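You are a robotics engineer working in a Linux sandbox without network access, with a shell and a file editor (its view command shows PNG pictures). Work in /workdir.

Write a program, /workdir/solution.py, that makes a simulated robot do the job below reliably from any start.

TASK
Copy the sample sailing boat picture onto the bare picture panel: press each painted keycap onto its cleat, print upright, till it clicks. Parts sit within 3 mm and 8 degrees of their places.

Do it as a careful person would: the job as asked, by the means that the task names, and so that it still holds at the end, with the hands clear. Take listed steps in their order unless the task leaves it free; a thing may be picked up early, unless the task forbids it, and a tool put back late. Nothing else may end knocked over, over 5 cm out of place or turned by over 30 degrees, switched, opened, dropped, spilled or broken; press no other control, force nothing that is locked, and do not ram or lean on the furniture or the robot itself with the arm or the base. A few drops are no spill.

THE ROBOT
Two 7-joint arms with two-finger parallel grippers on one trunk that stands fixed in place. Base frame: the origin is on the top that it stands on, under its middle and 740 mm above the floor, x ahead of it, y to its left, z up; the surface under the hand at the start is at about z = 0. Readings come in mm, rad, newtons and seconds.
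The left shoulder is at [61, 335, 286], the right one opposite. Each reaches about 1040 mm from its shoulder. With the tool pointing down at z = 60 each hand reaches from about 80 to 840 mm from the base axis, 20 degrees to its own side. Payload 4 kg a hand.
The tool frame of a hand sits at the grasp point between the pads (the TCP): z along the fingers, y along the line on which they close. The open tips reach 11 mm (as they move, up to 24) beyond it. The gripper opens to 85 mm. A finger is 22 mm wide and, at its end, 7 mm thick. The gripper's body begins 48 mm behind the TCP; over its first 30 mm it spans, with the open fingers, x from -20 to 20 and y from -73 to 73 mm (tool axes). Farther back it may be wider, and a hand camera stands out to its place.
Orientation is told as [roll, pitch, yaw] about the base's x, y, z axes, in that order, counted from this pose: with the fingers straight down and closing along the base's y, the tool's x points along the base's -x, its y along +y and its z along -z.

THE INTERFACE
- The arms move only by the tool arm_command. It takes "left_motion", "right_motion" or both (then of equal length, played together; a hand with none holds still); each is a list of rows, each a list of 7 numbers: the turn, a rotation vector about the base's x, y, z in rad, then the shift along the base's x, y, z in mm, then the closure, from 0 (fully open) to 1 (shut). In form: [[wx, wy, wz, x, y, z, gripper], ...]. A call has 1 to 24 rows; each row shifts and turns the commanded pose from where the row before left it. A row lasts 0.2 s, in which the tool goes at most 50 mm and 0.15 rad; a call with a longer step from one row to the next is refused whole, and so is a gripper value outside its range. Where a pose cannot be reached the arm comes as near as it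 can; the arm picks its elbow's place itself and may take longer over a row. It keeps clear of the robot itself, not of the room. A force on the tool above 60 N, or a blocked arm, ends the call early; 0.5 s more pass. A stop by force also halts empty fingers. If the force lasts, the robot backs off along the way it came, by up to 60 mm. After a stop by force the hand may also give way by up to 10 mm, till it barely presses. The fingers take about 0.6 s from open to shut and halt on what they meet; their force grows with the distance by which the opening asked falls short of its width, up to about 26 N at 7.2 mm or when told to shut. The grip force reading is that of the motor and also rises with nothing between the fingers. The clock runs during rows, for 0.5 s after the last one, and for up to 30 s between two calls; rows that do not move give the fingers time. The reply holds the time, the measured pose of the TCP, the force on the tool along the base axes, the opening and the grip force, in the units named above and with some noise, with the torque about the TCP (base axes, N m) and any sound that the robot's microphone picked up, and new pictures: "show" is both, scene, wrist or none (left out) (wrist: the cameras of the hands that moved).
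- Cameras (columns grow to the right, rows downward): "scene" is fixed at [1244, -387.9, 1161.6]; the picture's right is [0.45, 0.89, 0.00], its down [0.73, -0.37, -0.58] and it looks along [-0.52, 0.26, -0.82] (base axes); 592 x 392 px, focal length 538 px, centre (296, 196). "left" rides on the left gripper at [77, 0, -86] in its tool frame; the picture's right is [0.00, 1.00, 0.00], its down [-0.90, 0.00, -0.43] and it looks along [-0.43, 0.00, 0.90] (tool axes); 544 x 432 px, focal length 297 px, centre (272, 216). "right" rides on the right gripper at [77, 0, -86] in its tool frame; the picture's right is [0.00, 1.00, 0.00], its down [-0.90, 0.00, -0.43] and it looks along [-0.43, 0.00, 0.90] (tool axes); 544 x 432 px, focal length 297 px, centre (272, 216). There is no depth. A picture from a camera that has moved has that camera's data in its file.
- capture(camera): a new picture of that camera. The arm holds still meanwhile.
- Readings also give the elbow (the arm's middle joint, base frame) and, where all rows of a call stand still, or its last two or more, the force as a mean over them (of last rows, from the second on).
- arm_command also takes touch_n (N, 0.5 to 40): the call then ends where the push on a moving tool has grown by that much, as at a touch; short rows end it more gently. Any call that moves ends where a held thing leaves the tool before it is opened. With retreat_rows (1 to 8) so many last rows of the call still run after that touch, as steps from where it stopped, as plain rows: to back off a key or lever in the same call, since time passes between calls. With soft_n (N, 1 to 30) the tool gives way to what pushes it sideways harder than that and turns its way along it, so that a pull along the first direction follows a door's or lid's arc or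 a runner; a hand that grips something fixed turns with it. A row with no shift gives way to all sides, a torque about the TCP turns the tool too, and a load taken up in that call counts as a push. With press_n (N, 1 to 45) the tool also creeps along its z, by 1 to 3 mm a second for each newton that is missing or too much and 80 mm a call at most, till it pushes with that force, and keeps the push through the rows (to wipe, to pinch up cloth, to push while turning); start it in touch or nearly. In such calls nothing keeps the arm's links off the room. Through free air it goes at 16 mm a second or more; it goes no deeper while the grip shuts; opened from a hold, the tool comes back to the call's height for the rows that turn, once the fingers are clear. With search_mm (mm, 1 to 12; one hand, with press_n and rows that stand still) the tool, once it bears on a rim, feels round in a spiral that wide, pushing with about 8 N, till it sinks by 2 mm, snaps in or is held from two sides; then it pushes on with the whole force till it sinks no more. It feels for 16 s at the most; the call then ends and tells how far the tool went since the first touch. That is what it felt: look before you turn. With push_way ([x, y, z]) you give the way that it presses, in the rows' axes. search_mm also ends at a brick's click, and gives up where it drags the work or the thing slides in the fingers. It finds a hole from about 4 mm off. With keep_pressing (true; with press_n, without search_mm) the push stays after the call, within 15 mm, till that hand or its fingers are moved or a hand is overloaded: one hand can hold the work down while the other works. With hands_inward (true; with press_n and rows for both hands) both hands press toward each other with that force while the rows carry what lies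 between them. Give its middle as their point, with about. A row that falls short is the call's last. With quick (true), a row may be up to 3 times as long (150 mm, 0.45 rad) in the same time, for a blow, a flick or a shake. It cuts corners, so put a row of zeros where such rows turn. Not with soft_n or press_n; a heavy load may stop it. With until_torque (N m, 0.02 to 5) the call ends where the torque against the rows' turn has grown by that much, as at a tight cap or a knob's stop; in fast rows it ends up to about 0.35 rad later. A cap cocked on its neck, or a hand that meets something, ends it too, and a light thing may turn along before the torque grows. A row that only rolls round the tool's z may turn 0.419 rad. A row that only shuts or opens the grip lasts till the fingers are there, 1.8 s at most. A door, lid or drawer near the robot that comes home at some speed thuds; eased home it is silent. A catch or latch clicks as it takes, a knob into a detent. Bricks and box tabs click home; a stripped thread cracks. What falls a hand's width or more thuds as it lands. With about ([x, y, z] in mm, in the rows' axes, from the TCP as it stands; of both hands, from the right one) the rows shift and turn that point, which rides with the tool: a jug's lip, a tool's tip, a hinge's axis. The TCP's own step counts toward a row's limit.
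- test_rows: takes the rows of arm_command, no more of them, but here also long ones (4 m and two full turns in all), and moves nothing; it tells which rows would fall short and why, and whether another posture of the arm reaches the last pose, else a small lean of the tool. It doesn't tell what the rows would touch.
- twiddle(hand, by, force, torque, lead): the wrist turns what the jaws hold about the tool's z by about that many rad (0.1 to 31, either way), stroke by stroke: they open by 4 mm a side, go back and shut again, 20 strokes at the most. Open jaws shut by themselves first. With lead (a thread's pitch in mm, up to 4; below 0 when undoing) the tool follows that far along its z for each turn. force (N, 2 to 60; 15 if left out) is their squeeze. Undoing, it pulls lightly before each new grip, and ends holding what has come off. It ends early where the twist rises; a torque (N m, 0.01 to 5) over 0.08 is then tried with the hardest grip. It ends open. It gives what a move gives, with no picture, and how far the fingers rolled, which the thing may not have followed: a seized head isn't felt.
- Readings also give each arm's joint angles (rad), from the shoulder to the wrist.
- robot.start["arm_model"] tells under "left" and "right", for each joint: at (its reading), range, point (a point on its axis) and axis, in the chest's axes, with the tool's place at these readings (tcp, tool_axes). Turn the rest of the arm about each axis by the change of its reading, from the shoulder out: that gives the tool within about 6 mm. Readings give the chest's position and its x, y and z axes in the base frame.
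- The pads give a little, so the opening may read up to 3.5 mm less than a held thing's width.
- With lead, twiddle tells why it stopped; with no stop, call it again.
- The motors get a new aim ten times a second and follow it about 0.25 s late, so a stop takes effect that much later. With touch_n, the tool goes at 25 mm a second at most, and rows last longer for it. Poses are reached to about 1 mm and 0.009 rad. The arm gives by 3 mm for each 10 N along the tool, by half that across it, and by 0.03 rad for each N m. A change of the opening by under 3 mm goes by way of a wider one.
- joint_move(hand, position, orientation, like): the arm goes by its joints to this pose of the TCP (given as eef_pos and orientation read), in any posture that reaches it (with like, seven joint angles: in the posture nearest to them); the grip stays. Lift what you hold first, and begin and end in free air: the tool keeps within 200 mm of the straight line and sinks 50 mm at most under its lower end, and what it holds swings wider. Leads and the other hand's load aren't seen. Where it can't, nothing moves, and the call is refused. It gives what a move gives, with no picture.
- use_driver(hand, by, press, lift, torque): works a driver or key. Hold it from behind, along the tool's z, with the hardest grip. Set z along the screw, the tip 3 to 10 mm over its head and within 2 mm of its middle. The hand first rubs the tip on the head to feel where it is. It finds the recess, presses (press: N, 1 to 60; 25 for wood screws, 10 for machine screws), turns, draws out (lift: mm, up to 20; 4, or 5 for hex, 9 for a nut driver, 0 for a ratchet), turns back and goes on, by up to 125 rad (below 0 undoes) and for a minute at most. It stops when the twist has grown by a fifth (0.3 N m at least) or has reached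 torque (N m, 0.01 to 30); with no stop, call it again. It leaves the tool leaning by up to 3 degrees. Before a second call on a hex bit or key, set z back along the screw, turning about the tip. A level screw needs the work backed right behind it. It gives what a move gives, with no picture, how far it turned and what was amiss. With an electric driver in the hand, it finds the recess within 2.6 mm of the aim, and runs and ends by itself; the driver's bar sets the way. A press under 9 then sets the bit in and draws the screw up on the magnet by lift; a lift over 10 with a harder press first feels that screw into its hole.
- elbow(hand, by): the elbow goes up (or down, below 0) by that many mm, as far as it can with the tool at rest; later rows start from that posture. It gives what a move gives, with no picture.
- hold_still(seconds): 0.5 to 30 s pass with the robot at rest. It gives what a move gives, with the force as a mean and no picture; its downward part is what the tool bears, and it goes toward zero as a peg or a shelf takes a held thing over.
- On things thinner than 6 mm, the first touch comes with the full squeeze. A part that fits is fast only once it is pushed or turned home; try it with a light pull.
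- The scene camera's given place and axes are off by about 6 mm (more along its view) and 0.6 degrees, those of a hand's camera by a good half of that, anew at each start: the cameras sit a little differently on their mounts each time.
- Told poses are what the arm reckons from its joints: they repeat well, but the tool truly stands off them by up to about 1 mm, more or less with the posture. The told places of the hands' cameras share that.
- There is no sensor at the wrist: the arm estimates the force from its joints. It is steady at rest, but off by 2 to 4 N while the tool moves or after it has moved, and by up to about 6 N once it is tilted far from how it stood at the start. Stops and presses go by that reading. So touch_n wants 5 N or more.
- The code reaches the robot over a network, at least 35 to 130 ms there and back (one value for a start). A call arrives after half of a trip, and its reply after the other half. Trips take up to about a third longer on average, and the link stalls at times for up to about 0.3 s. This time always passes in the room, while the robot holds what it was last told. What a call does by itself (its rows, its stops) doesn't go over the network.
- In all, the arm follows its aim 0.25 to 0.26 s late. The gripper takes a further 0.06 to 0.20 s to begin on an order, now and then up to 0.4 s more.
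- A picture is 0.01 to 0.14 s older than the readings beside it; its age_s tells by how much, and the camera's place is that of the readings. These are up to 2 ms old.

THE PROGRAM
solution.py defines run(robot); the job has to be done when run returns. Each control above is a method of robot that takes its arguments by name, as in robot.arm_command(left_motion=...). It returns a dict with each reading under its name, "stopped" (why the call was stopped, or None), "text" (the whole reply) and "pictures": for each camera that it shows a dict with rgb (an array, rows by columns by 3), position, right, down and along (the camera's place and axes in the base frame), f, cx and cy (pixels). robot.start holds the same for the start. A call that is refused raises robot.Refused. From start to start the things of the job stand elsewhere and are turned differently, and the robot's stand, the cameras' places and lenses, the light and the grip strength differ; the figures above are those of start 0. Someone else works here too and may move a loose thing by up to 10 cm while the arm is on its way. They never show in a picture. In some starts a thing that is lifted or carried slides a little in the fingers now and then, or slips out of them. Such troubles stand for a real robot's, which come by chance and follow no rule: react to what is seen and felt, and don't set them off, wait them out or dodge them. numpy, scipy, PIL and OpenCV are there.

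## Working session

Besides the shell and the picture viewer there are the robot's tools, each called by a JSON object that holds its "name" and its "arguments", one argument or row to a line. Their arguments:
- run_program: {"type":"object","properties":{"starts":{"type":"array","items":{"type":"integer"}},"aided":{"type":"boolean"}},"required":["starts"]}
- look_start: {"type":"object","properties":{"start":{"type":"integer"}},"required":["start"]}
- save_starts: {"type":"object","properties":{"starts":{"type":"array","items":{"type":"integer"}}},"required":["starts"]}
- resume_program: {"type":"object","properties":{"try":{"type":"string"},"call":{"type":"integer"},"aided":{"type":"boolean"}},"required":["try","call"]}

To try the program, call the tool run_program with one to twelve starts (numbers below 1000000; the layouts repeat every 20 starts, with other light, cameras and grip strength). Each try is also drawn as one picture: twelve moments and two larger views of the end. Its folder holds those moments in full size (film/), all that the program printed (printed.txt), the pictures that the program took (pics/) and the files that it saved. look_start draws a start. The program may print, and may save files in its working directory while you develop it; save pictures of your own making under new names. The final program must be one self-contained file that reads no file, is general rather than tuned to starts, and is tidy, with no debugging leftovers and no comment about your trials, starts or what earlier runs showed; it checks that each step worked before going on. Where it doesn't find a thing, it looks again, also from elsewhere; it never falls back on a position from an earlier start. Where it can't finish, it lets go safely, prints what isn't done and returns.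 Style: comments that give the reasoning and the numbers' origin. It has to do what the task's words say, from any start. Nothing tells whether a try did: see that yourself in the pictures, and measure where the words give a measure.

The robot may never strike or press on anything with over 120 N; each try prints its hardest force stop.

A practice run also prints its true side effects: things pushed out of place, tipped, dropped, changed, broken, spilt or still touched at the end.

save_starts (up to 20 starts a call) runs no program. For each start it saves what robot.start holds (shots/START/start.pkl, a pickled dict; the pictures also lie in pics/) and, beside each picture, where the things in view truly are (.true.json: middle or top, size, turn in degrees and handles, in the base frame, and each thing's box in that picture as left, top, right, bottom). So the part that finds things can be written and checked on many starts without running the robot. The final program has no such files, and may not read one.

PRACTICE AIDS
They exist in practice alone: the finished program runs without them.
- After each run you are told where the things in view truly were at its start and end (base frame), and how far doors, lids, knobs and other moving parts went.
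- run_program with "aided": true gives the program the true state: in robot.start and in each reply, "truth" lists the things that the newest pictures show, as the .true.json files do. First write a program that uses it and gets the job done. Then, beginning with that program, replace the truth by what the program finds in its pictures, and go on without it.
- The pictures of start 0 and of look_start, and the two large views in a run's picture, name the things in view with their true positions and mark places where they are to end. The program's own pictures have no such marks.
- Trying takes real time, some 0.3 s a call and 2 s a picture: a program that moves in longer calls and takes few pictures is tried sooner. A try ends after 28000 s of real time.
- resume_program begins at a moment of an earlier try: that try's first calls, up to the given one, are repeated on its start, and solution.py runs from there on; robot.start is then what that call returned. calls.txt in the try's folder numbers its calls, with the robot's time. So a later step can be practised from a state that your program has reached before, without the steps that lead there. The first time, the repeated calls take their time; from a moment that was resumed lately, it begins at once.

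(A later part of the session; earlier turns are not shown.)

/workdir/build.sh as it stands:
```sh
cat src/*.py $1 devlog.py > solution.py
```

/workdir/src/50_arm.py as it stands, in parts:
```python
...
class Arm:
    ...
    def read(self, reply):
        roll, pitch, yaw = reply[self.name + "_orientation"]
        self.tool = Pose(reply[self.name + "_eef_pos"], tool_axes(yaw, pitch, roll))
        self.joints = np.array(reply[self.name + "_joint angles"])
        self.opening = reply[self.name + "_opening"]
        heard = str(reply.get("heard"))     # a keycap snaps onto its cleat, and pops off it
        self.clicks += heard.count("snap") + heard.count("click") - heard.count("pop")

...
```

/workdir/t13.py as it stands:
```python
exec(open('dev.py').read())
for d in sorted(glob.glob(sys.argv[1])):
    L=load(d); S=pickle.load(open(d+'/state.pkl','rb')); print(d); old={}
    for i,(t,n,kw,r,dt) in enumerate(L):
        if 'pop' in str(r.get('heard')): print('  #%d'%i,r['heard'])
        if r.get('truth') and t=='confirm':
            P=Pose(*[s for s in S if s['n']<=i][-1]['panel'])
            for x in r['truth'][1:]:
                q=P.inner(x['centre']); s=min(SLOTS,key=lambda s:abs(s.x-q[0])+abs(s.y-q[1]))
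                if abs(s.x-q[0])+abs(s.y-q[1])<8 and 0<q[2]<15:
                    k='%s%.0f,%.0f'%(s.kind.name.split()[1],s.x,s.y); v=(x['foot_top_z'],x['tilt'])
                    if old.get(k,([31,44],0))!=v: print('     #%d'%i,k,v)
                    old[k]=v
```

```bash
cd /workdir && cat src/80_job.py
```

```text
# ---------------------------------------------------------------------------------------------
# The job
# ---------------------------------------------------------------------------------------------

TOUCH = 8.0                     # N; the force reading strays by up to 4 while the tool moves
PRESS = 30.0                    # N; a keycap clicks at about 13
GIVE = 0.75                     # mm a newton that the arm has to be ordered into a press
# Opened deep between two rows, the fingers' backs lever the neighbours off their cleats. Raised
# by this much they are clear, and the keycap is still round its own cleat.
RELEASE_RISE = 3.5
# Where to try next if a keycap hangs on its cleat's rim; the cleat takes it from 1.5 mm off.
HOPS = ((0, 0), (0, 0), (2, 0), (-2, 0), (0, 1.5), (0, -1.5))
ON_THE_CLEAT = (0, 3.5)         # from there a keycap's wall comes down on the cleat's flat top
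MOST_SETBACKS = 40

Held = namedtuple("Held", "arm kind grip opening")


class Job(Stock):
    def __init__(self, robot):
        super().__init__(robot)
        self.held = None
        self.troubles = []          # the places of the keycaps with which something went wrong
        self.tried = []             # the holds that were planned then, as (arm, tool)
        self.planned = []
        self.cocked = set()         # slots whose keycap would not be pressed home
        self.unheard = 0            # clicks that pressing has shown not to be missing

    def free_slots(self, kind):
        return [slot for slot in SLOTS if slot.kind == kind and slot not in self.filled]

    def effort(self, arm, place):
        """How awkward a place is for an arm, in mm beyond its easy reach; a change of arms counts."""
        distance = length((place - arm.shoulder)[:2])
        return max(distance - 700, 300 - distance, 0) + 40 * (arm in self.parked)

    def failures(self, cap):
        return sum(length(cap.pose.origin - place) < 20 for place in self.troubles)

    def next_cap(self):
        """Plain cases come first, which makes room for the others, and failed ones come last.

        Square keycaps come early too, as the fingers are wider than they are.
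        """
        def awkwardness(cap):
            effort = min(self.effort(arm, cap.pose.origin) + 0.02 * length(cap.pose.origin - arm.shoulder)
                         for arm in self.arms)
            return effort + 100 * cap.pose.tilt + 500 * self.failures(cap) + 30 * (cap.kind.units > 1)

        paints = {slot.kind.paint for slot in SLOTS if slot not in self.filled}
        wanted = [cap for cap in self.loose if cap.kind.paint in paints]
        # What has fallen on the panel is in the way of all others.
        strays = [cap for cap in wanted if cap.pose.origin[2] > FACE_Z and self.failures(cap) < 4]
        return min(strays or wanted, key=awkwardness, default=None)

    def look_at(self, place, height=0, unlike=None, yaw=0):
        """A picture of a place by the arm that has it easier, from another side than unlike."""
        fixed = Obstacles(self.tall_boxes() + self.panel_boxes()[:5])

        def suits(pose):
            camera = pose.outer(CAMERA)
            return ((unlike is None or length(camera - unlike.camera.origin) > 70)
                    and fixed.hand_gap(pose, hand_balls(FULL_OPENING)) > 5)

        def hidden(pose):
            return fixed.gap(np.linspace(place, pose.outer(CAMERA), 40)[4:], table=False) < 10

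        for arm in sorted(self.arms, key=lambda arm: self.effort(arm, place)):
            poses = [pose.shifted(height * UP) for pose in self.sight_poses(arm, place, self.yaws_near(arm) + yaw)]
            poses = sorted(filter(suits, poses), key=hidden)
            if any(self.posture(arm, pose) is not None for pose in poses[:12]):
                return self.look_from(arm, poses)
        raise Setback(f"no arm gets a view of {place.round()}")

    def over_seat(self, slot, grip):
        """The tool's pose that holds a keycap home on its cleat."""
        return self.panel @ seat(slot) @ grip.inverse()

    def mounting_poses(self, arm, kind, grip):
        return [self.over_seat(slot, grip) for slot in self.free_slots(kind)]

    def set_down_poses(self, arm, kind, grip):
        """Poses in which a held keycap, or else a fingertip, all but touches a free spot."""
        obstacles, spots = self.obstacles(), self.free_spots(arm, kind)
        corners = grip.outer(cap_corners(kind))
        width = np.ptp(corners[:, 1])
        points = np.vstack([corners, hand_balls(width)[:, :3]])
        leans = set_down_leans(kind, grip)
        leans = [lean for lean in leans if lean[0] < leans[0][0] + 1][::2]
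        for (_, pitch, roll), spot, yaw in itertools.product(leans, spots, self.yaws_near(arm, 8)):
            axes = tool_axes(yaw, pitch, roll)
            pose = Pose(spot - axes @ grip.origin, axes)
            pose = pose.shifted(UP * (spot[2] + 1 - pose.outer(points)[:, 2].min()))
            if (arm.reaches(pose) and obstacles.hand_gap(pose, hand_balls(width + 12)) > 0.5
                    and obstacles.hand_gap(pose, HAND_BALLS) > 4):
                yield pose

    def plan(self, cap):
        """Choose the arm, the hold, and whether the keycap goes to its cleat or first to a free spot."""
        if not self.free_slots(cap.kind):
            raise Setback(f"no cleat is free for a {cap.kind.name}")
        options = []
        for hold in holds(cap):
            arms = [arm for arm in self.arms if arm.reaches(hold.tool) and arm.reaches(backed_off(hold.tool))]
            leans = arms and set_down_leans(cap.kind, hold.grip)
            for arm in arms:
                cost = hold.cost + 0.3 * (arm in self.parked) + 0.06 * angle_between(arm.tool.axes, hold.tool.axes)
                cost -= 0.15 * arm.tool.near(backed_off(hold.tool), 10, 0.12)
                cost += 2 * sum(arm is other and hold.tool.near(tool, 15, 0.18) for other, tool in self.tried)
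                if hold.fair:
                    options.append((cost, arm, hold, True))
                if leans:
                    options.append((cost + 1 + leans[0][0], arm, hold, False))
        obstacles, tries = self.obstacles(without=cap), Counter()
        for _, arm, hold, direct in sorted(options, key=lambda option: option[0]):
            hold = tries[arm, direct] < 25 and with_room(hold, obstacles)
            if not hold:
                continue
            tries[arm, direct] += 1
            if self.posture(arm, backed_off(hold.tool), [hold.tool, aloft(hold.tool)]) is None:
                continue
            goals = (self.mounting_poses if direct else self.set_down_poses)(arm, cap.kind, hold.grip)
            if any(self.posture(arm, goal) is not None for goal in itertools.islice(goals, 8)):
                self.planned = [(arm, hold.tool)]
                return arm, hold, direct
        raise Setback(f"no way to take the {cap.kind.name}")

    def study(self, cap):
        """Measure a keycap from two sides and plan; this ends with an open hand ready over it."""
        views = [self.look_at(cap.pose.origin, yaw=self.failures(cap))]
        for _ in range(6):
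            newest = views[-1]
            apart = [view for view in views if length(view.camera.origin - newest.camera.origin) > 45]
            found = self.identify([newest] + apart[-1:], cap)
            if not found:
                raise Setback(f"the {cap.kind.name} is not where it was seen")
            cap, place = found, found.pose.origin
            # One picture is enough to plan by only if the keycap plainly lies flat in the open.
            plain = (cap.pose.tilt < 0.1 and cap.rating > 0.5 and self.free_slots(cap.kind)
                     and self.is_level(place, 12) and place[2] < FACE_Z)
            if apart and self.slot_under(cap):
                return cap, None
            if apart or plain:
                arm, hold, direct = self.plan(cap)
                ready = backed_off(hold.tool)
                if apart and arm.tool.near(ready, 12, 0.16):
                    return cap, (arm, hold, direct)
                if apart or length(ready.outer(CAMERA) - newest.camera.origin) > 55:
                    views.append(self.look_from(arm, [ready], [hold.tool, aloft(hold.tool)]))
                    continue
            views.append(self.look_at(place, unlike=newest))
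        raise Setback(f"the pictures of the {cap.kind.name} do not agree")

    def slot_under(self, cap):
        """The slot on whose cleat a keycap sits the right way up, if any."""
        poses = [cap.pose] if cap.kind.legend else turned_alike(cap.kind, cap.pose)
        return next((slot for slot in self.free_slots(cap.kind) for pose in poses
                     if pose.near(self.panel @ seat(slot), 3.5, 0.14) and slot not in self.cocked), None)

    def pick(self, arm, cap, hold):
        arm.move(steps_between(arm.tool, backed_off(hold.tool)), hold.opening, rest=2)
        if arm.feel(hold.tool.origin - arm.tool.origin, TOUCH, 5) > 3:
            raise Setback(f"the fingers met something on the way to the {cap.kind.name}")
        if not arm.tool.near(hold.tool, 1.2, 0.03):
            arm.settle(hold.tool)
        arm.set_fingers(0)
        self.forget(cap)
        # The taper and the give of the pads take up to 5 mm off the width.
        if not -6 < arm.opening - hold.width < 1.5:
            arm.set_fingers(hold.opening)
            raise Setback(f"the fingers missed the {cap.kind.name}")
        # The fingers centre the keycap between them; any other miss of the hand stays in the grip.
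        grip = Pose(arm.tool.inner(hold.tool.outer(hold.grip.origin)) * [1, 0, 1], hold.grip.axes)
        self.held = Held(arm, cap.kind, grip, arm.opening)
        self.cocked.clear()
        if arm.feel(10 * UP, 1.5 * TOUCH, 5) > 6:
            self.let_go(hold.opening)
            raise Setback(f"the {cap.kind.name} did not come up")

    def let_go(self, opening, rise=22):
        arm, self.held = self.held.arm, None
        arm.set_fingers(opening)
        arm.move(steps_between(arm.tool, arm.tool.shifted(rise * UP), 12))

    def set_down(self):
        """Put the held keycap on a free spot, if it can be with its print up; gives the spot."""
        arm, kind, grip, _ = self.held
        arm.move(self.way_to(arm, (pose.shifted(12 * UP) for pose in self.set_down_poses(arm, kind, grip))), rest=1)
        arm.feel(-14 * UP, TOUCH - 2, 2)
        place = arm.tool.outer(grip.origin)
        self.let_go(arm.opening + 12)
        return place

    def carry_to_panel(self):
        """Bring the held keycap over a free cleat and measure both there; gives that slot."""
        arm, kind, grip, opening = self.held
        for _ in range(3):
            poses = [pose.shifted(25 * UP) for pose in self.mounting_poses(arm, kind, grip)]
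            view = arm.look(self.way_to(arm, poses))
            if self.track_panel(view, self.filled):
                break
            self.seek_panel(arm)
        else:
            raise Setback("the panel could not be measured")
        # If it has slid down in the fingers, its taper has let them shut further. Their
        # reading goes in steps of 0.4 mm.
        slid = max(opening - arm.opening - 0.4, 0) * CAP_HEIGHT / (2 * CAP_TAPER)
        grip, rating = fit_held(view, kind, arm.tool, grip @ Pose([0, 0, -slid]))
        if rating < CAP_RATING or slid > CAP_HEIGHT:
            raise Setback(f"the {kind.name} does not sit in the fingers as it should")
        self.held = Held(arm, kind, grip, arm.opening)
        return min(self.free_slots(kind),
                   key=lambda slot: length(self.over_seat(slot, grip).origin - arm.tool.origin))

    def touch_down(self, slot, hop):
        """Lower the held keycap, hop off its cleat's middle; gives how high over the face it bears."""
        arm, _, grip, _ = self.held
        home = self.over_seat(slot, grip).shifted(self.panel.axes[:, :2] @ hop)
        arm.settle(home.shifted((CLEAT_HEIGHT + 4) * UP))
        beyond = 3.0            # makes about 6 N: enough to slide over the cleat's chamfer
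        way = home.origin[2] - beyond - arm.tool.origin[2]
        return arm.feel(way * UP, TOUCH, 1.5, back=RELEASE_RISE) - beyond

    def mount(self):
        """Ease the held keycap onto a free cleat, let it go, and press it home from above."""
        for hop in HOPS:
            slot = self.carry_to_panel()
            arm, kind, grip, _ = self.held
            if self.touch_down(slot, hop) < CLEAT_HEIGHT / 2:
                break
            # It hangs on the rim, or it sits lower in the fingers than thought: feel which.
            arm.move([arm.tool.shifted(4 * UP)])
            slid = self.touch_down(slot, ON_THE_CLEAT) - CLEAT_HEIGHT
            if slid > CAP_HEIGHT - TIP_CLEARANCE:
                raise Setback(f"something lies on the cleat of the {kind.name}")
            self.held = Held(arm, kind, grip @ Pose([0, 0, -slid]), arm.opening)
        else:
            raise Setback(f"the {kind.name} does not go onto its cleat")
        self.let_go(arm.opening + 5, rise=12)       # a change under 3 mm would open them wide
        home = self.press(slot)
        cap = self.seen_on(self.look_down(self.filled | {slot}), slot)
        if not home or cap.rating < SEEN_RATING or self.slot_under(cap) != slot:
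            self.note(cap)
            raise Setback(f"the {kind.name} " + ("is not seen in its place" if home else "is not home"))
        self.filled.add(slot)

    def press(self, slot):
        """Press on a slot's keycap with the shut fingertips; tells if it is then as low as it should be."""
        top = (self.panel @ seat(slot)).origin + (CAP_HEIGHT / 2 + tip_reach(0)) * UP
        for arm in sorted(self.arms, key=lambda arm: arm in self.parked):
            goals = sorted((Pose(top + 9 * UP, tool_axes(self.panel.yaw + yaw)) for yaw in (0, np.pi)),
                           key=lambda goal: angle_between(goal.axes, arm.tool.axes))
            if any(self.posture(arm, goal) is not None for goal in goals):
                break
        self.engage(arm)
        arm.move(self.way_to(arm, goals))
        arm.set_fingers(0)
        beyond = PRESS * GIVE
        height = arm.feel((top[2] - beyond - arm.tool.origin[2]) * UP, PRESS, 2.5, back=12) - beyond
        if height > 1.8:        # the arm knows its height to about 1 mm
            self.cocked.add(slot)
        return abs(height) <= 1.8

    def look_down(self, filled):
        """A picture of the panel from where the hand is, which also measures the panel anew."""
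        arm = self.working_arm()
        view = arm.look([arm.tool.shifted(40 * UP)], FULL_OPENING)
        self.track_panel(view, filled)
        return view

    def missing_clicks(self):
        return len(self.filled) - sum(arm.clicks for arm in self.arms) - self.unheard

    def press_again(self):
        """Where a keycap was heard to pop off, press them, the nearest first, till it has clicked again."""
        hand = self.panel.inner(self.working_arm().tool.origin)
        for slot in sorted(self.filled, key=lambda slot: length(np.maximum(
                np.abs(hand - seat(slot).origin)[:2] - cap_half(slot.kind)[:2], 0))):
            if self.missing_clicks() > 0 and not self.press(slot):
                self.filled.remove(slot)
                raise Setback(f"the {slot.kind.name} has come off")
        self.unheard += self.missing_clicks()

    def seen_on(self, view, slot):
        likeness = Likeness(slot.kind)
        poses = turned_alike(slot.kind, self.panel @ seat(slot))
        # An X reads the same after half a turn.
        pose, _ = max((climb(likeness.score([view]), pose, [0.7, 0.7, 0, 0, 0, 0.02], 5, 30)
                       for pose in (poses[:2] if slot.kind == KEY_X else poses)), key=lambda result: result[1])
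        return Cap(slot.kind, pose, likeness.rating(view, pose))

    def working_arm(self):
        return next((arm for arm in self.arms if arm not in self.parked), self.arms[self.side > 0])

    def advance(self, cap):
        """Bring a keycap one step on: onto its cleat, or to where it is easier to take."""
        cap, plan = self.study(cap)
        if plan is None:
            slot = self.slot_under(cap)
            if not self.press(slot):
                raise Setback(f"the {cap.kind.name} is not home")
            self.filled.add(slot)
            self.forget(cap)
            return
        arm, hold, direct = plan
        self.pick(arm, cap, hold)
        if direct:
            self.mount()
        else:
            self.take_stock(self.look_at(self.set_down()))

    def recover(self):
        """After a setback: free the hand, raise it, and see what lies under it now."""
        arm = self.working_arm()
        if self.held and arm.opening < 6:
            self.held = None
        arm.move(steps_between(arm.tool, aloft(arm.tool), shift=15))
        if self.held:
            self.set_down()
        self.take_stock(self.look_at(arm.tool.origin * [1, 1, 0], height=110))

    def search(self, number):
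        """Go over the whole table again, each time from other places."""
        self.seek_panel(self.working_arm())
        shift = ([-50, 0, 20], [40, 40, -30], [0, -40, 50])[number % 3]
        for arm in sorted(self.arms, key=lambda arm: arm in self.parked):
            for view in self.sweep(arm, shift):
                self.take_stock(view)

    def work(self):
        for view in self.get_bearings():
            self.take_stock(view)
        searches, upset = 0, False
        while len(self.troubles) < MOST_SETBACKS and searches < 8:
            cap, self.planned = None, []
            try:
                if upset or self.held:
                    upset = False
                    self.recover()
                    continue
                upset = True
                if self.missing_clicks():
                    self.press_again()
                elif len(self.filled) == len(SLOTS):
                    return
                elif cap := self.next_cap():
                    self.advance(cap)
                else:
                    searches += 1
                    self.search(searches)
                upset = False
            except Setback as setback:
                print(f"Setback: {setback}.")
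                self.troubles.append(cap.pose.origin if cap else np.zeros(3))
                self.tried += self.planned

    def leave(self):
        """Put down what is still held, at worst right where it is, and take the hands away."""
        try:
            if self.held:
                self.set_down()
        except Setback:
            if self.held:
                self.held.arm.feel(-self.held.arm.tool.origin[2] * UP, TOUCH, 4)
                self.let_go(self.held.arm.opening + 5)
        for arm in self.arms:
            self.park(arm)


def run(robot):
    job = Job(robot)
    for stage in (job.work, job.leave):
        try:
            stage()
        except Setback as setback:
            print(f"Cannot go on: {setback}.")
    missing = [slot.kind.name for slot in SLOTS if slot not in job.filled]
    print("Not done: " + ", ".join(missing) if missing else "Done: all keycaps are clicked on.")
```

```bash
cd /workdir && cat > lint.py <<'EOF'
import ast,sys,builtins,re,glob
src=''.join(open(f).read() for f in sorted(glob.glob('src/*.py')))
t=ast.parse(src)
stored=set(dir(builtins)); loaded={}; attrs_def=set(); attrs_used={}
for n in ast.walk(t):
    if isinstance(n,ast.Name):
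        if isinstance(n.ctx,ast.Load): loaded.setdefault(n.id,n.lineno)
        else: stored.add(n.id)
    elif isinstance(n,(ast.FunctionDef,ast.ClassDef)): stored.add(n.name); attrs_def.add(n.name)
    elif isinstance(n,ast.arg): stored.add(n.arg)
    elif isinstance(n,ast.alias): stored.add((n.asname or n.name).split('.')[0])
    elif isinstance(n,ast.ExceptHandler) and n.name: stored.add(n.name)
    elif isinstance(n,ast.Attribute):
        if isinstance(n.ctx,ast.Store): attrs_def.add(n.attr)
        elif isinstance(n.value,ast.Name) and n.value.id in('self','arm','job','view'): attrs_used.setdefault(n.attr,n.lineno)
print('undefined',[k for k in loaded if k not in stored])
print('attr undefined',[k for k in attrs_used if k not in attrs_def])
names=[n for n in stored|attrs_def if n not in dir(builtins)]
print('once only',sorted(n for n in names if len(re.findall(r'\b'+re.escape(n)+r'\b',src))==1))
print('long lines',sum(len(l)>110 for l in src.splitlines()), 'max',max(map(len,src.splitlines())))
EOF
python lint.py; sed -i "s/t=='confirm'/t=='look_down'/" t13.py; cat devlog.py; rm -rf runs/011_start{0,1,15,7} runs/01[2-8]_start8
```

```text
undefined []
attr undefined ['EDGE_STEPS', 'PRINT_WORTH', 'EDGE_WORTH']
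once only ['__matmul__']
long lines 11 max 117


import pickle as _pk, time as _tm
LOG = []
TAG = ['']
VERBOSE = True
np.set_printoptions(precision=1, suppress=True, linewidth=200)
_f = open('trace.txt', 'w')
def _p(*a): print('%6.1f' % LOG[-1][3]['clock'], '#%d' % (len(LOG) - 1), *a, file=_f, flush=True)
class _Rec:
    def __init__(s, robot):
        s._r = robot; s.start = robot.start; s.Refused = robot.Refused
        LOG.append(('start', 'start', {}, robot.start, 0))
    def __getattr__(s, name):
        f = getattr(s._r, name)
        def g(**kw):
            t = _tm.time()
            try: rep = f(**kw)
            except s.Refused as e: _p('   ! REFUSED', name, e); raise
            LOG.append((TAG[0], name, kw, rep, _tm.time() - t))
            if rep.get('stopped') and 'as was asked' not in rep['stopped'] or rep.get('heard'): _p('   !', TAG[0], '' if 'as was asked' in str(rep.get('stopped')) else rep.get('stopped'), rep.get('heard'))
            return rep
        return g
def _show(x):
    if isinstance(x, Cap): return '%s %s yaw %.0f tilt %.0f r %.2f' % (x.kind.name, x.pose.origin, np.degrees(x.pose.yaw), np.degrees(x.pose.tilt), x.rating)
    if isinstance(x, Hold): return 'hold %s w %.0f open %.0f cost %.2f grip %s' % (np.degrees(tool_angles(x.tool.axes)), x.width, x.opening, x.cost, x.grip.origin)
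    if isinstance(x, Arm): return x.name
    if isinstance(x, Kind): return x.name
    if isinstance(x, Slot): return '%s@%.0f,%.0f' % (x.kind.name, x.x, x.y)
    if isinstance(x, Pose): return '%s zx %.1f' % (x.origin, np.degrees(x.axes[0, 2]))
    if isinstance(x, View): return 'v'
    if isinstance(x, (tuple, list)): return '(' + ', '.join(_show(y) for y in x) + ')'
    if isinstance(x, float): return '%.2f' % x
    return str(x)
STATE = []
def _state(j):
    g = lambda p: p and (p.origin, p.axes)
    return dict(n=len(LOG) - 1, panel=g(j.panel), board=g(j.board), sample=g(j.sample), side=j.side, filled=[SLOTS.index(s) for s in j.filled], parked=[a.name for a in j.parked],
                loose=[(KINDS.index(c.kind), g(c.pose), c.rating) for c in j.loose], cal={a.name: (a.calibration.mount.copy(), a.calibration.grey.copy()) for a in j.arms})
def _wrap(cls, name, after=None, tag=True):
    f = getattr(cls, name) if cls else globals()[name]
    def g(*a, **k):
        old = TAG[0]
        if tag: TAG[0] = name
        if cls and isinstance(a[0], Job): STATE.append(_state(a[0]))
        try: r = f(*a, **k)
        except Setback as e:
            if not hasattr(e, 'told'): e.told = 1; _p('SETBACK in', name, e)
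            raise
        finally: TAG[0] = old
        if after: _p(name, after(a, r))
        return r
    setattr(cls, name, g) if cls else globals().__setitem__(name, g)
def _arm(a): r = LOG[-1][3]; return '%s %s F %s open %.1f' % (a.name, a.tool.origin, np.array(r[a.name + '_contact_force']), a.opening)
_wrap(Job, 'advance', lambda a, r: 'ok filled %d loose %d\n' % (len(a[0].filled), len(a[0].loose)))
_wrap(Job, 'study', lambda a, r: _show(r))
_wrap(Job, 'identify', lambda a, r: '%d ' % len(a[1]) + _show(r), False)
_wrap(Job, 'pick', lambda a, r: _arm(a[1]))
for _n in ('mount', 'look_down', 'find_sample', 'sweep'): _wrap(Job, _n)
_wrap(Job, 'touch_down', lambda a, r: '%s h %.1f %s' % (a[2], r, _arm(a[0].held.arm)), False)
_wrap(Job, 'press', lambda a, r: '%s %s h %.1f' % (_show(a[1]), r, SHORT[0] - PRESS * GIVE))
_wrap(Job, 'press_again', lambda a, r: 'unheard %d' % a[0].unheard)
SHORT = [0]
for _n in ('set_down', 'recover', 'search', 'seek_panel'): _wrap(Job, _n, lambda a, r: _arm(a[0].working_arm()) + ' %s' % np.degrees(tool_angles(a[0].working_arm().tool.axes)))
_wrap(Job, 'calibrate', lambda a, r: '%s %s' % (a[1].name, a[1].calibration.mount * [1, 1, 1, 1e3, 1e3, 1e3]))
_wrap(Job, 'seen_on', lambda a, r: '%s off %s r %.2f' % (_show(a[2]), (a[0].panel @ seat(a[2])).inner(r.pose.origin), r.rating), False)
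_wrap(Job, 'track_panel', lambda a, r: '%s %s %.2f' % (r, a[0].panel.origin[:2], np.degrees(a[0].panel.yaw)), False)
def _true(T):
    tr = LOG[-1][3].get('truth') or []
    t = min(tr, key=lambda t: length(T.outer([0, 0, 22]) - t['centre']), default=None)
    return ' TRUE %s tilt %s' % (T.inner(t['centre']), t['tilt']) if t and length(T.outer([0, 0, 22]) - t['centre']) < 15 else ''
_wrap(None, 'fit_held', lambda a, r: _show(a[3]) + ' -> ' + _show(r) + _true(a[2]), False)
_wrap(Arm, 'feel', lambda a, r: SHORT.__setitem__(0, r) or '%.0fN %.1f %s' % (a[2], r, _arm(a[0])), False)
_wrap(Arm, 'swing', lambda a, r: '%s %s %s' % (a[0].name, r, a[1]), False)
_run = run
def run(robot):
    t = _tm.time()
    try: _run(_Rec(robot))
    finally:
        _pk.dump(LOG, open('log.pkl', 'wb')); _pk.dump(STATE, open('state.pkl', 'wb'))
        print('real %.0f s, in calls %.0f s' % (_tm.time() - t, sum(l[4] for l in LOG)))
```

```bash
cd /workdir && cat src/50_arm.py src/60_bench.py
```

```text
# ---------------------------------------------------------------------------------------------
# Room for the hand, and the arms
# ---------------------------------------------------------------------------------------------

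FULL_OPENING = 85.0
PAD_HALF_WIDTH = 11.0
FINGERS_DOWN = np.diag([-1.0, 1.0, -1.0])           # the tool's axes at roll = pitch = yaw = 0
WRIST_BEHIND = 309.5            # from the TCP back to the wrist's middle, by the arm model
WRIST_RANGE = (262.0, 722.0)    # from the shoulder; the elbow's stops lie at 245 and 735
JOINT_MARGIN = 0.08             # four times the error of the foreseen joint angles
LINK_RADII = np.array([65, 75, 88, 60, 55, 55, 55, 60])     # upper arm, wide elbow, forearm
JOINT_SWEEP = np.array([2.5, 2, 1, 1.5, 1, 1, 1.05])        # about how fast each joint uses up a row
ROW_SHIFT, ROW_TURN = 45.0, 0.14                    # a little under the limits of a row
# A finger's thickness at heights above its tip, from the hand camera's picture of it.
FINGER_PROFILE = ((0, 7.5), (4, 8), (9, 12), (15, 13), (22, 14), (30, 16), (38, 21))
# The rest of the hand as balls (x, y, z, radius) in the tool's frame: linkage, body, camera, wrist.
HAND_BALLS = np.array([[0, -53, -55, 21], [0, 53, -55, 21], [0, -25, -66, 24], [0, 25, -66, 24],
                       [0, -45, -85, 25], [0, 45, -85, 25], [0, 0, -105, 44], [0, 0, -145, 46],
                       [82, 0, -98, 32], [0, 0, -195, 80], [0, 0, -255, 55], [0, 0, -310, 65]], float)


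class Setback(Exception):
    """A step did not work out; the job goes on from a new look."""


def tool_axes(yaw, pitch=0.0, roll=0.0):
    """A positive pitch leans the hand about its closing line so that its camera rises."""
    return about_z(yaw) @ about_y(pitch) @ about_x(roll) @ FINGERS_DOWN


def tool_angles(axes):
    return Rotation.from_matrix(axes @ FINGERS_DOWN).as_euler("ZYX")


def tip_reach(opening):
    """How far the tips stand beyond the TCP: on their 57 mm links 11 when open, 24.2 at most."""
    return 24.2 - 57.0 + np.sqrt(57.0 ** 2 - (opening / 2 - 6.0) ** 2)


def hand_balls(opening):
    """The whole hand as rows of x, y, z, radius; the fingers are points on their skin."""
    tip = tip_reach(opening)
    fingers = [[x, side * (opening / 2 + out), tip - height, 0]
               for side in (-1, 1) for height, thickness in FINGER_PROFILE
               for out in (0, thickness) for x in np.linspace(-1, 1, 5) * PAD_HALF_WIDTH]
    knuckles = [[0, side * (opening / 2 + 16), tip - 52, 15] for side in (-1, 1)]
    return np.vstack([fingers, knuckles, HAND_BALLS])


class Obstacles:
    """The table top and a list of boxes, each (pose, half size)."""

    def __init__(self, boxes):
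        self.origins = np.array([pose.origin for pose, _ in boxes])[:, None]
        self.axes = np.array([pose.axes for pose, _ in boxes])
        self.halves = np.array([half for _, half in boxes], float)[:, None]

    def gap(self, points, radii=0.0, table=True):
        """Least distance of these balls from any obstacle; below 0 where they overlap."""
        beyond = np.abs((points - self.origins) @ self.axes) - self.halves
        distance = (np.linalg.norm(np.maximum(beyond, 0), axis=2) + np.minimum(beyond.max(2), 0)).min(0)
        return float(np.min((np.minimum(distance, points[:, 2]) if table else distance) - radii))

    def hand_gap(self, tool, balls):
        return self.gap(tool.outer(balls[:, :3]), balls[:, 3])


def aloft(tool):
    """This pose, raised till the hand and a keycap in it pass over all that lies on the table."""
    balls = np.vstack([HAND_BALLS, [[0, 0, 18, 22], [0, 48, 3, 14], [0, -48, 3, 14]]])
    lowest = np.min(tool.outer(balls[:, :3])[:, 2] - balls[:, 3])
    return tool.shifted(UP * max(0, FACE_Z + CAP_HEIGHT + 10 - lowest))


def steps_between(start, goal, shift=ROW_SHIFT):
    """Poses a row apart on the straight way to a goal."""
    first = tool_angles(start.axes)
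    change = wrap(tool_angles(goal.axes) - first)
    way = goal.origin - start.origin
    swing = np.hypot(abs(change[0]) + abs(change[2]), change[1])
    count = max(1, int(np.ceil(max(length(way) / shift, swing / ROW_TURN))))
    return [Pose(start.origin + part * way, tool_axes(*(first + part * change)))
            for part in np.arange(1, count + 1) / count]


def steps_along(poses):
    return [step for a, b in zip(poses, poses[1:]) if not a.near(b, 0.01, 0.001)
            for step in steps_between(a, b)]


class Arm:
    """One arm: its readings, what it can reach, and its commands."""

    def __init__(self, robot, name):
        self.robot, self.name = robot, name
        self.side = 1 if name == "left" else -1
        self.calibration = Calibration()
        model = robot.start["arm_model"][name]
        chest = Pose(robot.start["chest position"], np.transpose(robot.start["chest axes"]))
        self.model_angles = np.array(model["at"])
        self.model_points = chest.outer(model["point"])
        self.model_axes = np.array([chest.axes @ a / length(a) for a in model["axis"]])
        self.model_tool = chest @ Pose(model["tcp"], np.transpose(model["tool_axes"]))
        self.limits = np.array(model["range"])
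        # The wrist stays bent downward: straight it is singular, and flipped the camera nears the forearm.
        self.limits[4], self.limits[5, 0] = (-1.5, 1.5), 0.15
        self.shoulder = self.model_points[1]
        self.clicks = 0
        self.read(robot.start)
        self.asked_opening = min(self.opening, FULL_OPENING)

    def read(self, reply):
        roll, pitch, yaw = reply[self.name + "_orientation"]
        self.tool = Pose(reply[self.name + "_eef_pos"], tool_axes(yaw, pitch, roll))
        self.joints = np.array(reply[self.name + "_joint angles"])
        self.opening = reply[self.name + "_opening"]
        heard = str(reply.get("heard"))     # a keycap snaps onto its cleat, and pops off it
        self.clicks += heard.count("snap") + heard.count("click") - heard.count("pop")

    def chain(self, joints):
        """The tool's pose, and a point on and the direction of each joint's axis."""
        link = Pose(np.zeros(3))
        points, axes = [], []
        rotations = turn(self.model_axes * (joints - self.model_angles)[:, None])
        for point, axis, rotation in zip(self.model_points, self.model_axes, rotations):
            points.append(link.outer(point))
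            axes.append(link.axes @ axis)
            link = link @ Pose(point - rotation @ point, rotation)
        return link @ self.model_tool, np.array(points), np.array(axes)

    def step_toward(self, joints, goal, free=np.ones(7)):
        """The least change of the free joints that takes the tool to a goal close by.

        That is how the robot follows rows; it weighs a shift of a metre like a turn of a radian.
        """
        tool, points, axes = self.chain(joints)
        jacobian = np.vstack([np.cross(axes, tool.origin - points).T / 1000, axes.T]) * free
        miss = np.r_[(goal.origin - tool.origin) / 1000, cv2.Rodrigues(goal.axes @ tool.axes.T)[0][:, 0]]
        return jacobian.T @ np.linalg.solve(jacobian @ jacobian.T + 1e-5 * np.eye(6), miss)

    def stretch(self, tool):
        return length(tool.outer([0, 0, -WRIST_BEHIND]) - self.shoulder)

    def reaches(self, tool):
        return WRIST_RANGE[0] < self.stretch(tool) < WRIST_RANGE[1]

    def slack(self, joints, room):
        """How far each joint is from its margin (in 0.01 rad), and the arm and the hand from the room."""
        tool, points, _ = self.chain(joints)
        ends = np.minimum(joints - self.limits[:, 0], self.limits[:, 1] - joints)
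        links = np.vstack([np.linspace(points[1], points[3], 6)[3:], np.linspace(points[3], points[5], 6)[1:]])
        return np.r_[100 * (ends - JOINT_MARGIN), room.gap(links, LINK_RADII), room.hand_gap(tool, HAND_BALLS)]

    def foresee(self, steps, room, joints):
        """The joints after these steps, or None if they meet a joint's end or the room."""
        least = np.minimum(self.slack(joints, room) - 1, 0)         # it may leave a tight spot
        for step in steps:
            for _ in range(2):
                change = self.step_toward(joints, step)
                if np.abs(change).max() > 0.6:      # near a singular posture
                    return None
                joints = joints + change
            if np.abs(change).max() > 0.1 or np.any(self.slack(joints, room) < least):
                return None
        return joints

    def postures(self, goal):
        """Joints for a pose: first with the elbow straight up, then swung aside by the third joint."""
        out = goal.outer([0, 0, -WRIST_BEHIND]) - self.shoulder
        heading = np.arctan2(out[1], out[0]) * np.sign(self.model_axes[0, 2])
        joints = np.array([heading, 0.6, 0, 1.5, 0, 1.0, 0])
        for swing in (0, 0.3, -0.3, 0.6, -0.6, 0.9, -0.9):
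            joints[2] = swing
            for _ in range(40):
                change = self.step_toward(joints, goal, free=np.arange(7) != 2)
                joints = wrap(joints + change / max(1, np.abs(change).max() / 0.4))
                if np.abs(change).max() < 1e-3:
                    yield joints.copy()
                    break

    def arc(self, postures):
        """Postures close together on the joints' straight way from each of these to the next."""
        return [joints for a, b in zip(postures, postures[1:])
                for joints in np.linspace(a, b, 2 + int(length((b - a) * JOINT_SWEEP) / ROW_TURN))[1:]]

    def can_swing(self, postures, room):
        """Whether the joints can run straight through these postures with the hand aloft."""
        least = np.minimum(self.slack(postures[0], room) - 1, 0)
        return all(np.all(self.slack(joints, room) >= least) and aloft(tool).near(tool, 5, 1)
                   for joints in self.arc(postures) for tool in self.chain(joints)[:1])

    def swing(self, joints):
        """Go to a posture by the joints, which is slow but undoes any twist; tells if it went."""
        tool = self.chain(joints)[0]
        try:
            reply = self.robot.joint_move(hand=self.name, position=tool.origin.tolist(), like=joints.tolist(),
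                                          orientation=tool_angles(tool.axes)[::-1].tolist())
        except self.robot.Refused:
            return False
        self.read(reply)
        if reply["stopped"]:
            raise Setback(f"the {self.name} arm stopped: {reply['stopped']}")
        return True

    def boxes(self, joints):
        """The arm and its hand as obstacles to the other arm."""
        tool, points, _ = self.chain(joints)
        boxes = [(tool @ Pose([0, 0, -160]), [105, 105, 185])]
        for a, b in ((points[1], points[3]), (points[3], points[5])):
            along = Rotation.align_vectors([b - a], [UP])[0].as_matrix()
            boxes.append((Pose((a + b) / 2, along), [55, 55, length(b - a) / 2 + 45]))
        return boxes

    def command(self, rows, **options):
        """Send rows in as few calls as may be; gives the last reply and why it ended early."""
        show = options.pop("show", None)
        for first in range(0, len(rows), 24):
            if show and first + 24 >= len(rows):
                options["show"] = show
            try:
                reply = self.robot.arm_command(
                    **{self.name + "_motion": rows[first:first + 24]}, **options)
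            except self.robot.Refused as refusal:
                raise Setback(f"the {self.name} arm refused a move: {refusal}")
            self.read(reply)
            short = [key for key in reply if key.startswith(self.name + " hand")]
            ended = reply["stopped"] or (short[0] if short else None)
            if ended:
                break
        return reply, ended

    def rows(self, steps, opening=None, rest=0):
        """Rows from the measured pose through the steps, and rest more that stand still."""
        if opening is not None:
            self.asked_opening = opening
        closure = float(np.clip(1 - self.asked_opening / FULL_OPENING, 0, 1))
        rows = [[*Rotation.from_matrix(b.axes @ a.axes.T).as_rotvec().tolist(),
                 *(b.origin - a.origin).tolist(), closure]
                for a, b in zip([self.tool] + steps, steps)]
        return rows + [[0.0] * 6 + [closure]] * rest

    def move(self, steps, opening=None, rest=0, **options):
        reply, ended = self.command(self.rows(steps, opening, rest), **options)
        if ended:
            raise Setback(f"the {self.name} arm stopped: {ended}")
        return reply

    def look(self, steps=(), opening=None):
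        """Move and take a picture; the rest lets the arm settle, as a picture is up to 0.14 s old."""
        reply = self.move(list(steps), opening, rest=2, show="wrist")
        return View(reply["pictures"][self.name], self.calibration, self.opening)

    def settle(self, goal):
        """Go to a goal close by and take out the mm or so by which the arm misses its aim.

        It overshoots small moves by half a mm, so only a part of each miss is ordered.
        """
        self.move(steps_between(self.tool, goal, shift=20), rest=1)
        for _ in range(3):
            miss = goal.origin - self.tool.origin
            if length(miss[:2]) < 0.6 and self.tool.near(goal, 1.5, 0.015):
                break
            self.move([goal.shifted(-0.35 * miss)], rest=1)

    def feel(self, shift, newtons, step, back=0.0):
        """Go by shift, in rows of that step, till the push has grown so much, and then back off.

        Gives how far short it stopped. Where the push stays lower, the arm is left wound up
        like a spring by that much; that is taken back too, or the hand would jump ahead later.
        """
        goal, way = self.tool.shifted(shift), shift / length(shift)
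        _, ended = self.command(self.rows(steps_between(self.tool, goal, step)), touch_n=newtons)
        short = (goal.origin - self.tool.origin) @ way
        if not ended:
            back += short
        if back > 1.5:
            self.move([self.tool.shifted(-back * way)])
        return short

    def set_fingers(self, opening):
        self.move([], opening, rest=2)


# ---------------------------------------------------------------------------------------------
# Getting about at the bench
# ---------------------------------------------------------------------------------------------

WALL_Y = 450.0                  # the wall behind the sample, at the table's long edge
CAMERA = np.array([77.0, 0.0, -86.0])       # tool frame
IN_SIGHT = np.array([18.0, 0.0, 70.0])      # tool frame: mid-picture, 165 mm from the camera
PANEL_RATING = 0.4              # the true pose rates 0.5 to 0.8, a wrong one under 0.3


class Bench:
    """The two arms and the large things among which they move."""

    def __init__(self, robot):
        self.robot = robot
        self.arms = [Arm(robot, "left"), Arm(robot, "right")]
        self.parked = set()
        self.panel = self.sample = self.board = None
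        self.side = 0               # +1 where the sample and the wall are on the left
        self.filled = set()

    def other(self, arm):
        return self.arms[arm is self.arms[0]]

    def tall_boxes(self):
        """The sample, its easel, the wall, and the robot's post and feet."""
        boxes = [(Pose([0, 0, 450]), [55, 55, 450])]
        boxes += [(Pose(arm.shoulder * [1, 1, 0]), [48, 48, 200]) for arm in self.arms]
        if not self.side:
            return boxes
        if self.sample:
            picture, half_width = self.sample, PANEL_SIZE[0] / 2 + 3
        else:       # not seen yet: keep off all of the place beyond the panel's head
            picture = self.panel @ Pose([0, 235, SAMPLE_Z - FACE_Z], about_x(SAMPLE_SLOPE))
            half_width = 160
        foot = level(*picture.origin[:2], 0, picture.yaw)
        return boxes + [(picture @ Pose([0, 0, -5]), [half_width, PANEL_SIZE[1] / 2 + 3, 20]),
                        (foot @ Pose([0, 15, 0]), [half_width, 102, 28]),
                        (foot @ Pose([0, 60, 0]), [half_width - 20, 50, 130]),
                        (Pose([0, self.side * (WALL_Y + 100), 0]), [2000, 100, 2000])]

    def room(self, arm):
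        """What is in the way of an arm's travel; before a parked arm sets out, the other one parks."""
        other = self.other(arm)
        joints = self.parking(other) if arm in self.parked and other not in self.parked else other.joints
        return Obstacles(self.tall_boxes() + other.boxes(joints))

    @staticmethod
    def parking(arm):
        """Upper arm upright and hand pointing ahead, high over the sample and the other arm's wrist."""
        return np.array([0.1, 0.1, 0, 1.25, 0, 0.85, np.clip(arm.joints[6], -2.6, 2.6)])

    def posture(self, arm, goal, then=()):
        """Joints that hold the hand aloft over a goal and can go on to it and beyond; or None."""
        room = self.room(arm)
        poses = [aloft(goal), goal, *then]
        if not all(arm.reaches(pose) and room.hand_gap(pose, HAND_BALLS) > 0 for pose in poses):
            return None
        return next((joints for joints in arm.postures(poses[0]) if arm.slack(joints, room).min() > 6
                     and arm.foresee(steps_along(poses), room, joints) is not None), None)

    def routes(self, arm, posture):
        """Postures that lead to this one: none, or one over the middle of the bench."""
        yield [posture]
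        for x, y, z in ((470, 60, 200), (330, 150, 260), (440, 200, 400), (420, -60, 150)):
            hub = next(arm.postures(Pose([x, y * arm.side, z], FINGERS_DOWN)))
            for part in (0.5, 0, 1):        # the hand turns half and half, after the hub, or before it
                yield [np.r_[hub[:6], arm.joints[6] + part * (posture[6] - arm.joints[6])], posture]

    def is_easy(self, arm, steps, then=()):
        """Whether the arm can follow these steps and poses, and its elbow does not drift far aside."""
        joints = arm.foresee(steps + steps_along([steps[-1], *then]), self.room(arm), arm.joints)
        return joints is not None and abs(joints[2]) < max(1.0, abs(arm.joints[2]) + 0.1)

    def straight_way(self, arm, goal, then):
        """Steps up, across and down to a goal, or None."""
        if arm.tool.near(goal, 15, 0.25):
            steps = steps_between(arm.tool, goal)
        else:
            steps = steps_along([arm.tool, aloft(arm.tool), aloft(goal), goal])
        return steps if self.is_easy(arm, steps, then) else None

    def curved_way(self, arm, posture, goal, then=()):
        """Steps to a goal through a posture over it, or None.

        Rows along the joints' own way come first. They leave the elbow to the robot; where that
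        will not do, the arm goes to the posture by its joints at once, and the steps start there.
        """
        for route in self.routes(arm, posture):
            curve = [aloft(arm.chain(joints)[0]) for joints in arm.arc([arm.joints, *route])]
            steps = steps_along([arm.tool, aloft(arm.tool), *curve, goal])
            if self.is_easy(arm, steps, then):
                return steps
        return steps_between(arm.tool, goal) if self.swing_to(arm, posture) else None

    def swing_to(self, arm, posture):
        """Get into a posture by the joints, if need be from higher up; tells if that worked."""
        room, height = self.room(arm), aloft(arm.tool).origin[2]
        for route, rise in itertools.product(self.routes(arm, posture), (5, 35, 80)):
            steps = steps_between(arm.tool, arm.tool.shifted(max(height + rise - arm.tool.origin[2], 0) * UP))
            start = arm.foresee(steps, room, arm.joints)
            if start is not None and arm.can_swing([start, *route], room):
                arm.move(steps)
                if all(arm.swing(joints) for joints in route):
                    return True
        return False

    def way_to(self, arm, goals, then=()):
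        """Steps to the first of these goals that the arm can get to, and from there through then."""
        for goal in itertools.islice(filter(arm.reaches, goals), 40):
            steps = self.straight_way(arm, goal, then)
            if not steps and (posture := self.posture(arm, goal, then)) is not None:
                steps = self.curved_way(arm, posture, goal, then)
            if steps:
                return steps
        raise Setback(f"no way for the {arm.name} arm")

    def yaws_near(self, arm, count=12):
        """Yaws all round, those nearest to the hand's own first."""
        turns = sorted(wrap(np.arange(count) * 2 * np.pi / count), key=abs)
        return tool_angles(arm.tool.axes)[0] + np.array(turns)

    def park(self, arm):
        if arm not in self.parked:
            posture = self.parking(arm)
            steps = self.curved_way(arm, posture, arm.chain(posture)[0])
            if not steps:
                raise Setback(f"no way to park the {arm.name} arm")
            arm.move(steps)
            self.parked.add(arm)

    def engage(self, arm):
        """One arm works at a time."""
        self.park(self.other(arm))
        self.parked.discard(arm)

    def look_from(self, arm, goals, then=()):
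        self.engage(arm)
        return arm.look(self.way_to(arm, goals, then), FULL_OPENING)

    def sight_poses(self, arm, point, yaws):
        """Poses from which the hand camera sees a point close up, the most upright first.

        The hand leans toward the shoulder for a far point, and away from it for a near one.
        """
        out = (point - arm.shoulder) * [1, 1, 0]
        hinge = np.cross(out, UP) / length(out) * (1 if length(out) > 450 else -1)
        for lean, yaw in itertools.product((0, 0.25, 0.45, 0.6, 0.75), yaws):
            axes = turn(lean * hinge) @ tool_axes(yaw)
            pose = Pose(point - axes @ IN_SIGHT, axes)
            pose = pose.shifted(UP * max(0, 72 + 40 * lean - pose.origin[2]))   # clear of the panel
            ray = point - pose.outer(CAMERA)
            if arm.reaches(pose) and ray[2] < -0.6 * length(ray):               # not too flat
                yield pose

    def find_panel(self, views):
        panel, rating = spot_panel(views, self.filled)
        if rating > PANEL_RATING:
            self.panel = panel
        return rating > PANEL_RATING

    def seek_panel(self, arm):
        """Look for the panel from high up, at one place after the other."""
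        self.engage(arm)
        for x, y in ((500, 0), (400, 60), (620, -60), (620, 60), (400, -60)):
            view = arm.look(self.way_to(arm, [Pose([x, y, 300], tool_axes(yaw)) for yaw in self.yaws_near(arm)]))
            if self.find_panel([view]):
                return
        raise Setback("the panel was not found")

    def track_panel(self, view, filled):
        """Measure the panel anew: it lies loose, and pressing shifts it a little."""
        panel, rating = climb(panel_score([view], filled), self.panel, [3, 3, 0, 0, 0, 0.015], 5, 40)
        if rating < PANEL_RATING:
            return False
        self.panel, _ = fit_outlines([view], panel, panel_solids(filled), (4, 2, 2))
        return True

    def circle_panel(self, arm):
        """Pictures of the cleats from four sides, places and heights."""
        views, seen = [], []
        for place in ([-45, -45, 100], [45, -45, 135], [45, 10, 100], [-45, 10, 135]):
            yaws = [yaw for yaw in self.yaws_near(arm, 4)
                    if all(abs(wrap(yaw - old)) > 0.5 for old in seen)]
            views.append(self.look_from(arm, [Pose(self.panel.outer(place), tool_axes(yaw))
                                              for yaw in [*yaws, *self.yaws_near(arm, 8)[1:]]]))
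            seen.append(tool_angles(arm.tool.axes)[0])
        return views

    def calibrate(self, arm):
        """Find how the hand camera sits on its mount; gives the arm's pictures of the table.

        An error of the mount turns with the hand while the panel stays, so both can be told.
        """
        for _ in range(3):
            close, wide = self.circle_panel(arm), self.sweep(arm)
            panel, _ = climb(panel_score(close, self.filled), self.panel, [5, 5, 0, 0, 0, 0.02], 6, 40)
            panel, share = fit_outlines(close + wide[1:4], panel, panel_solids(self.filled),
                                        (9, 6, 4, 2, 2), calibrate=True)
            if share > 0.6:         # 0.8 is usual
                self.panel = panel
                return wide
            arm.calibration.mount[:] = 0
            self.seek_panel(arm)
        raise Setback(f"the {arm.name} camera's pictures of the panel do not agree")

    def find_board(self, views):
        """Find the grey board, and by it each hand camera's colour cast."""
        board, rating = spot_board(views, self.panel, self.side)
        if rating < PANEL_RATING:
            return False
        self.board = board
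        flat = grid(np.linspace(-380, 380, 60), np.linspace(-140, 140, 20))
        points = board.outer(np.c_[flat, np.zeros(len(flat))])
        points = points[np.abs(self.panel.inner(points)[:, 0]) > 170]
        for arm in self.arms:
            own = [(view, view.project(points)) for view in views if view.grey is arm.calibration.grey]
            arm.calibration.grey[:] = np.median(np.vstack(
                [sample(np.dstack(view.tones[1:]), pixels)[view.shows(pixels)] for view, pixels in own]), 0)
        return True

    def get_bearings(self):
        """Find the large things and calibrate the cameras; gives pictures of the whole table."""
        views = [View(picture, Calibration(), None if name == "scene" else FULL_OPENING)
                 for name, picture in self.robot.start["pictures"].items()]
        if not self.find_panel(views):
            self.seek_panel(min(self.arms, key=lambda arm: abs(arm.tool.origin[1])))
        self.side = 1 if np.cos(self.panel.yaw) > 0 else -1     # the panel's head is toward the sample
        self.find_sample()
        arms = self.arms[::-self.side]
        views = [view for arm in arms for view in self.calibrate(arm)]
        if not self.find_board(views):
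            views = [view for arm in arms for view in self.sweep(arm, [0, 0, 50])]
            if not self.find_board(views):
                raise Setback("the work board was not found")
        return views

    def find_sample(self):
        arm = self.arms[self.side > 0]
        facing = tool_axes(self.side * np.pi / 2, -0.45)
        for x, y, z in ((0, 90, 250), (-60, 40, 280), (60, 0, 280)):
            place = [self.panel.origin[0] + x, self.side * y, z]
            view = self.look_from(arm, [Pose(place, facing)])
            sample_pose, rating = spot_sample(view, self.side)
            if rating > PANEL_RATING:
                self.sample = sample_pose
                return view
        raise Setback("the sample was not found")

    def sweep(self, arm, shift=(0, 0, 0)):
        """Overlapping pictures, at about a pixel a mm, of this arm's half of the table."""
        y = (110 if arm.side == self.side else 170) * arm.side
        stations = [Pose(np.add([x, y, 200], shift), tool_axes(0, pitch))
                    for x, pitch in ((200, 0.1), (350, 0), (500, 0), (650, -0.05), (770, -0.25))]
        return [self.look_from(arm, [pose, pose.shifted([-40, 0, 0])]) for pose in stations[::-1]]
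```

```bash
cd /workdir && sh build.sh && python -m py_compile solution.py && grep -n "EDGE_STEPS" src/*.py | head -3; ls runs
```

```text
src/40_caps.py:72:    EDGE_STEPS = np.linspace(0.12, 0.88, 7, dtype=np.float32)[:, None]
src/40_caps.py:115:        pixels = ends[:, :, :1] + self.EDGE_STEPS * along[:, :, None]
src/40_caps.py:121:        area = self.EDGE_WORTH * millimetres / len(self.EDGE_STEPS) * (faces_seen > 0) * view.shows(pixels)
004_start0
005_start15
006_start3
007_start1
007_start13
007_start14
007_start16
007_start7
007_start8
011_start3
011_start8
```

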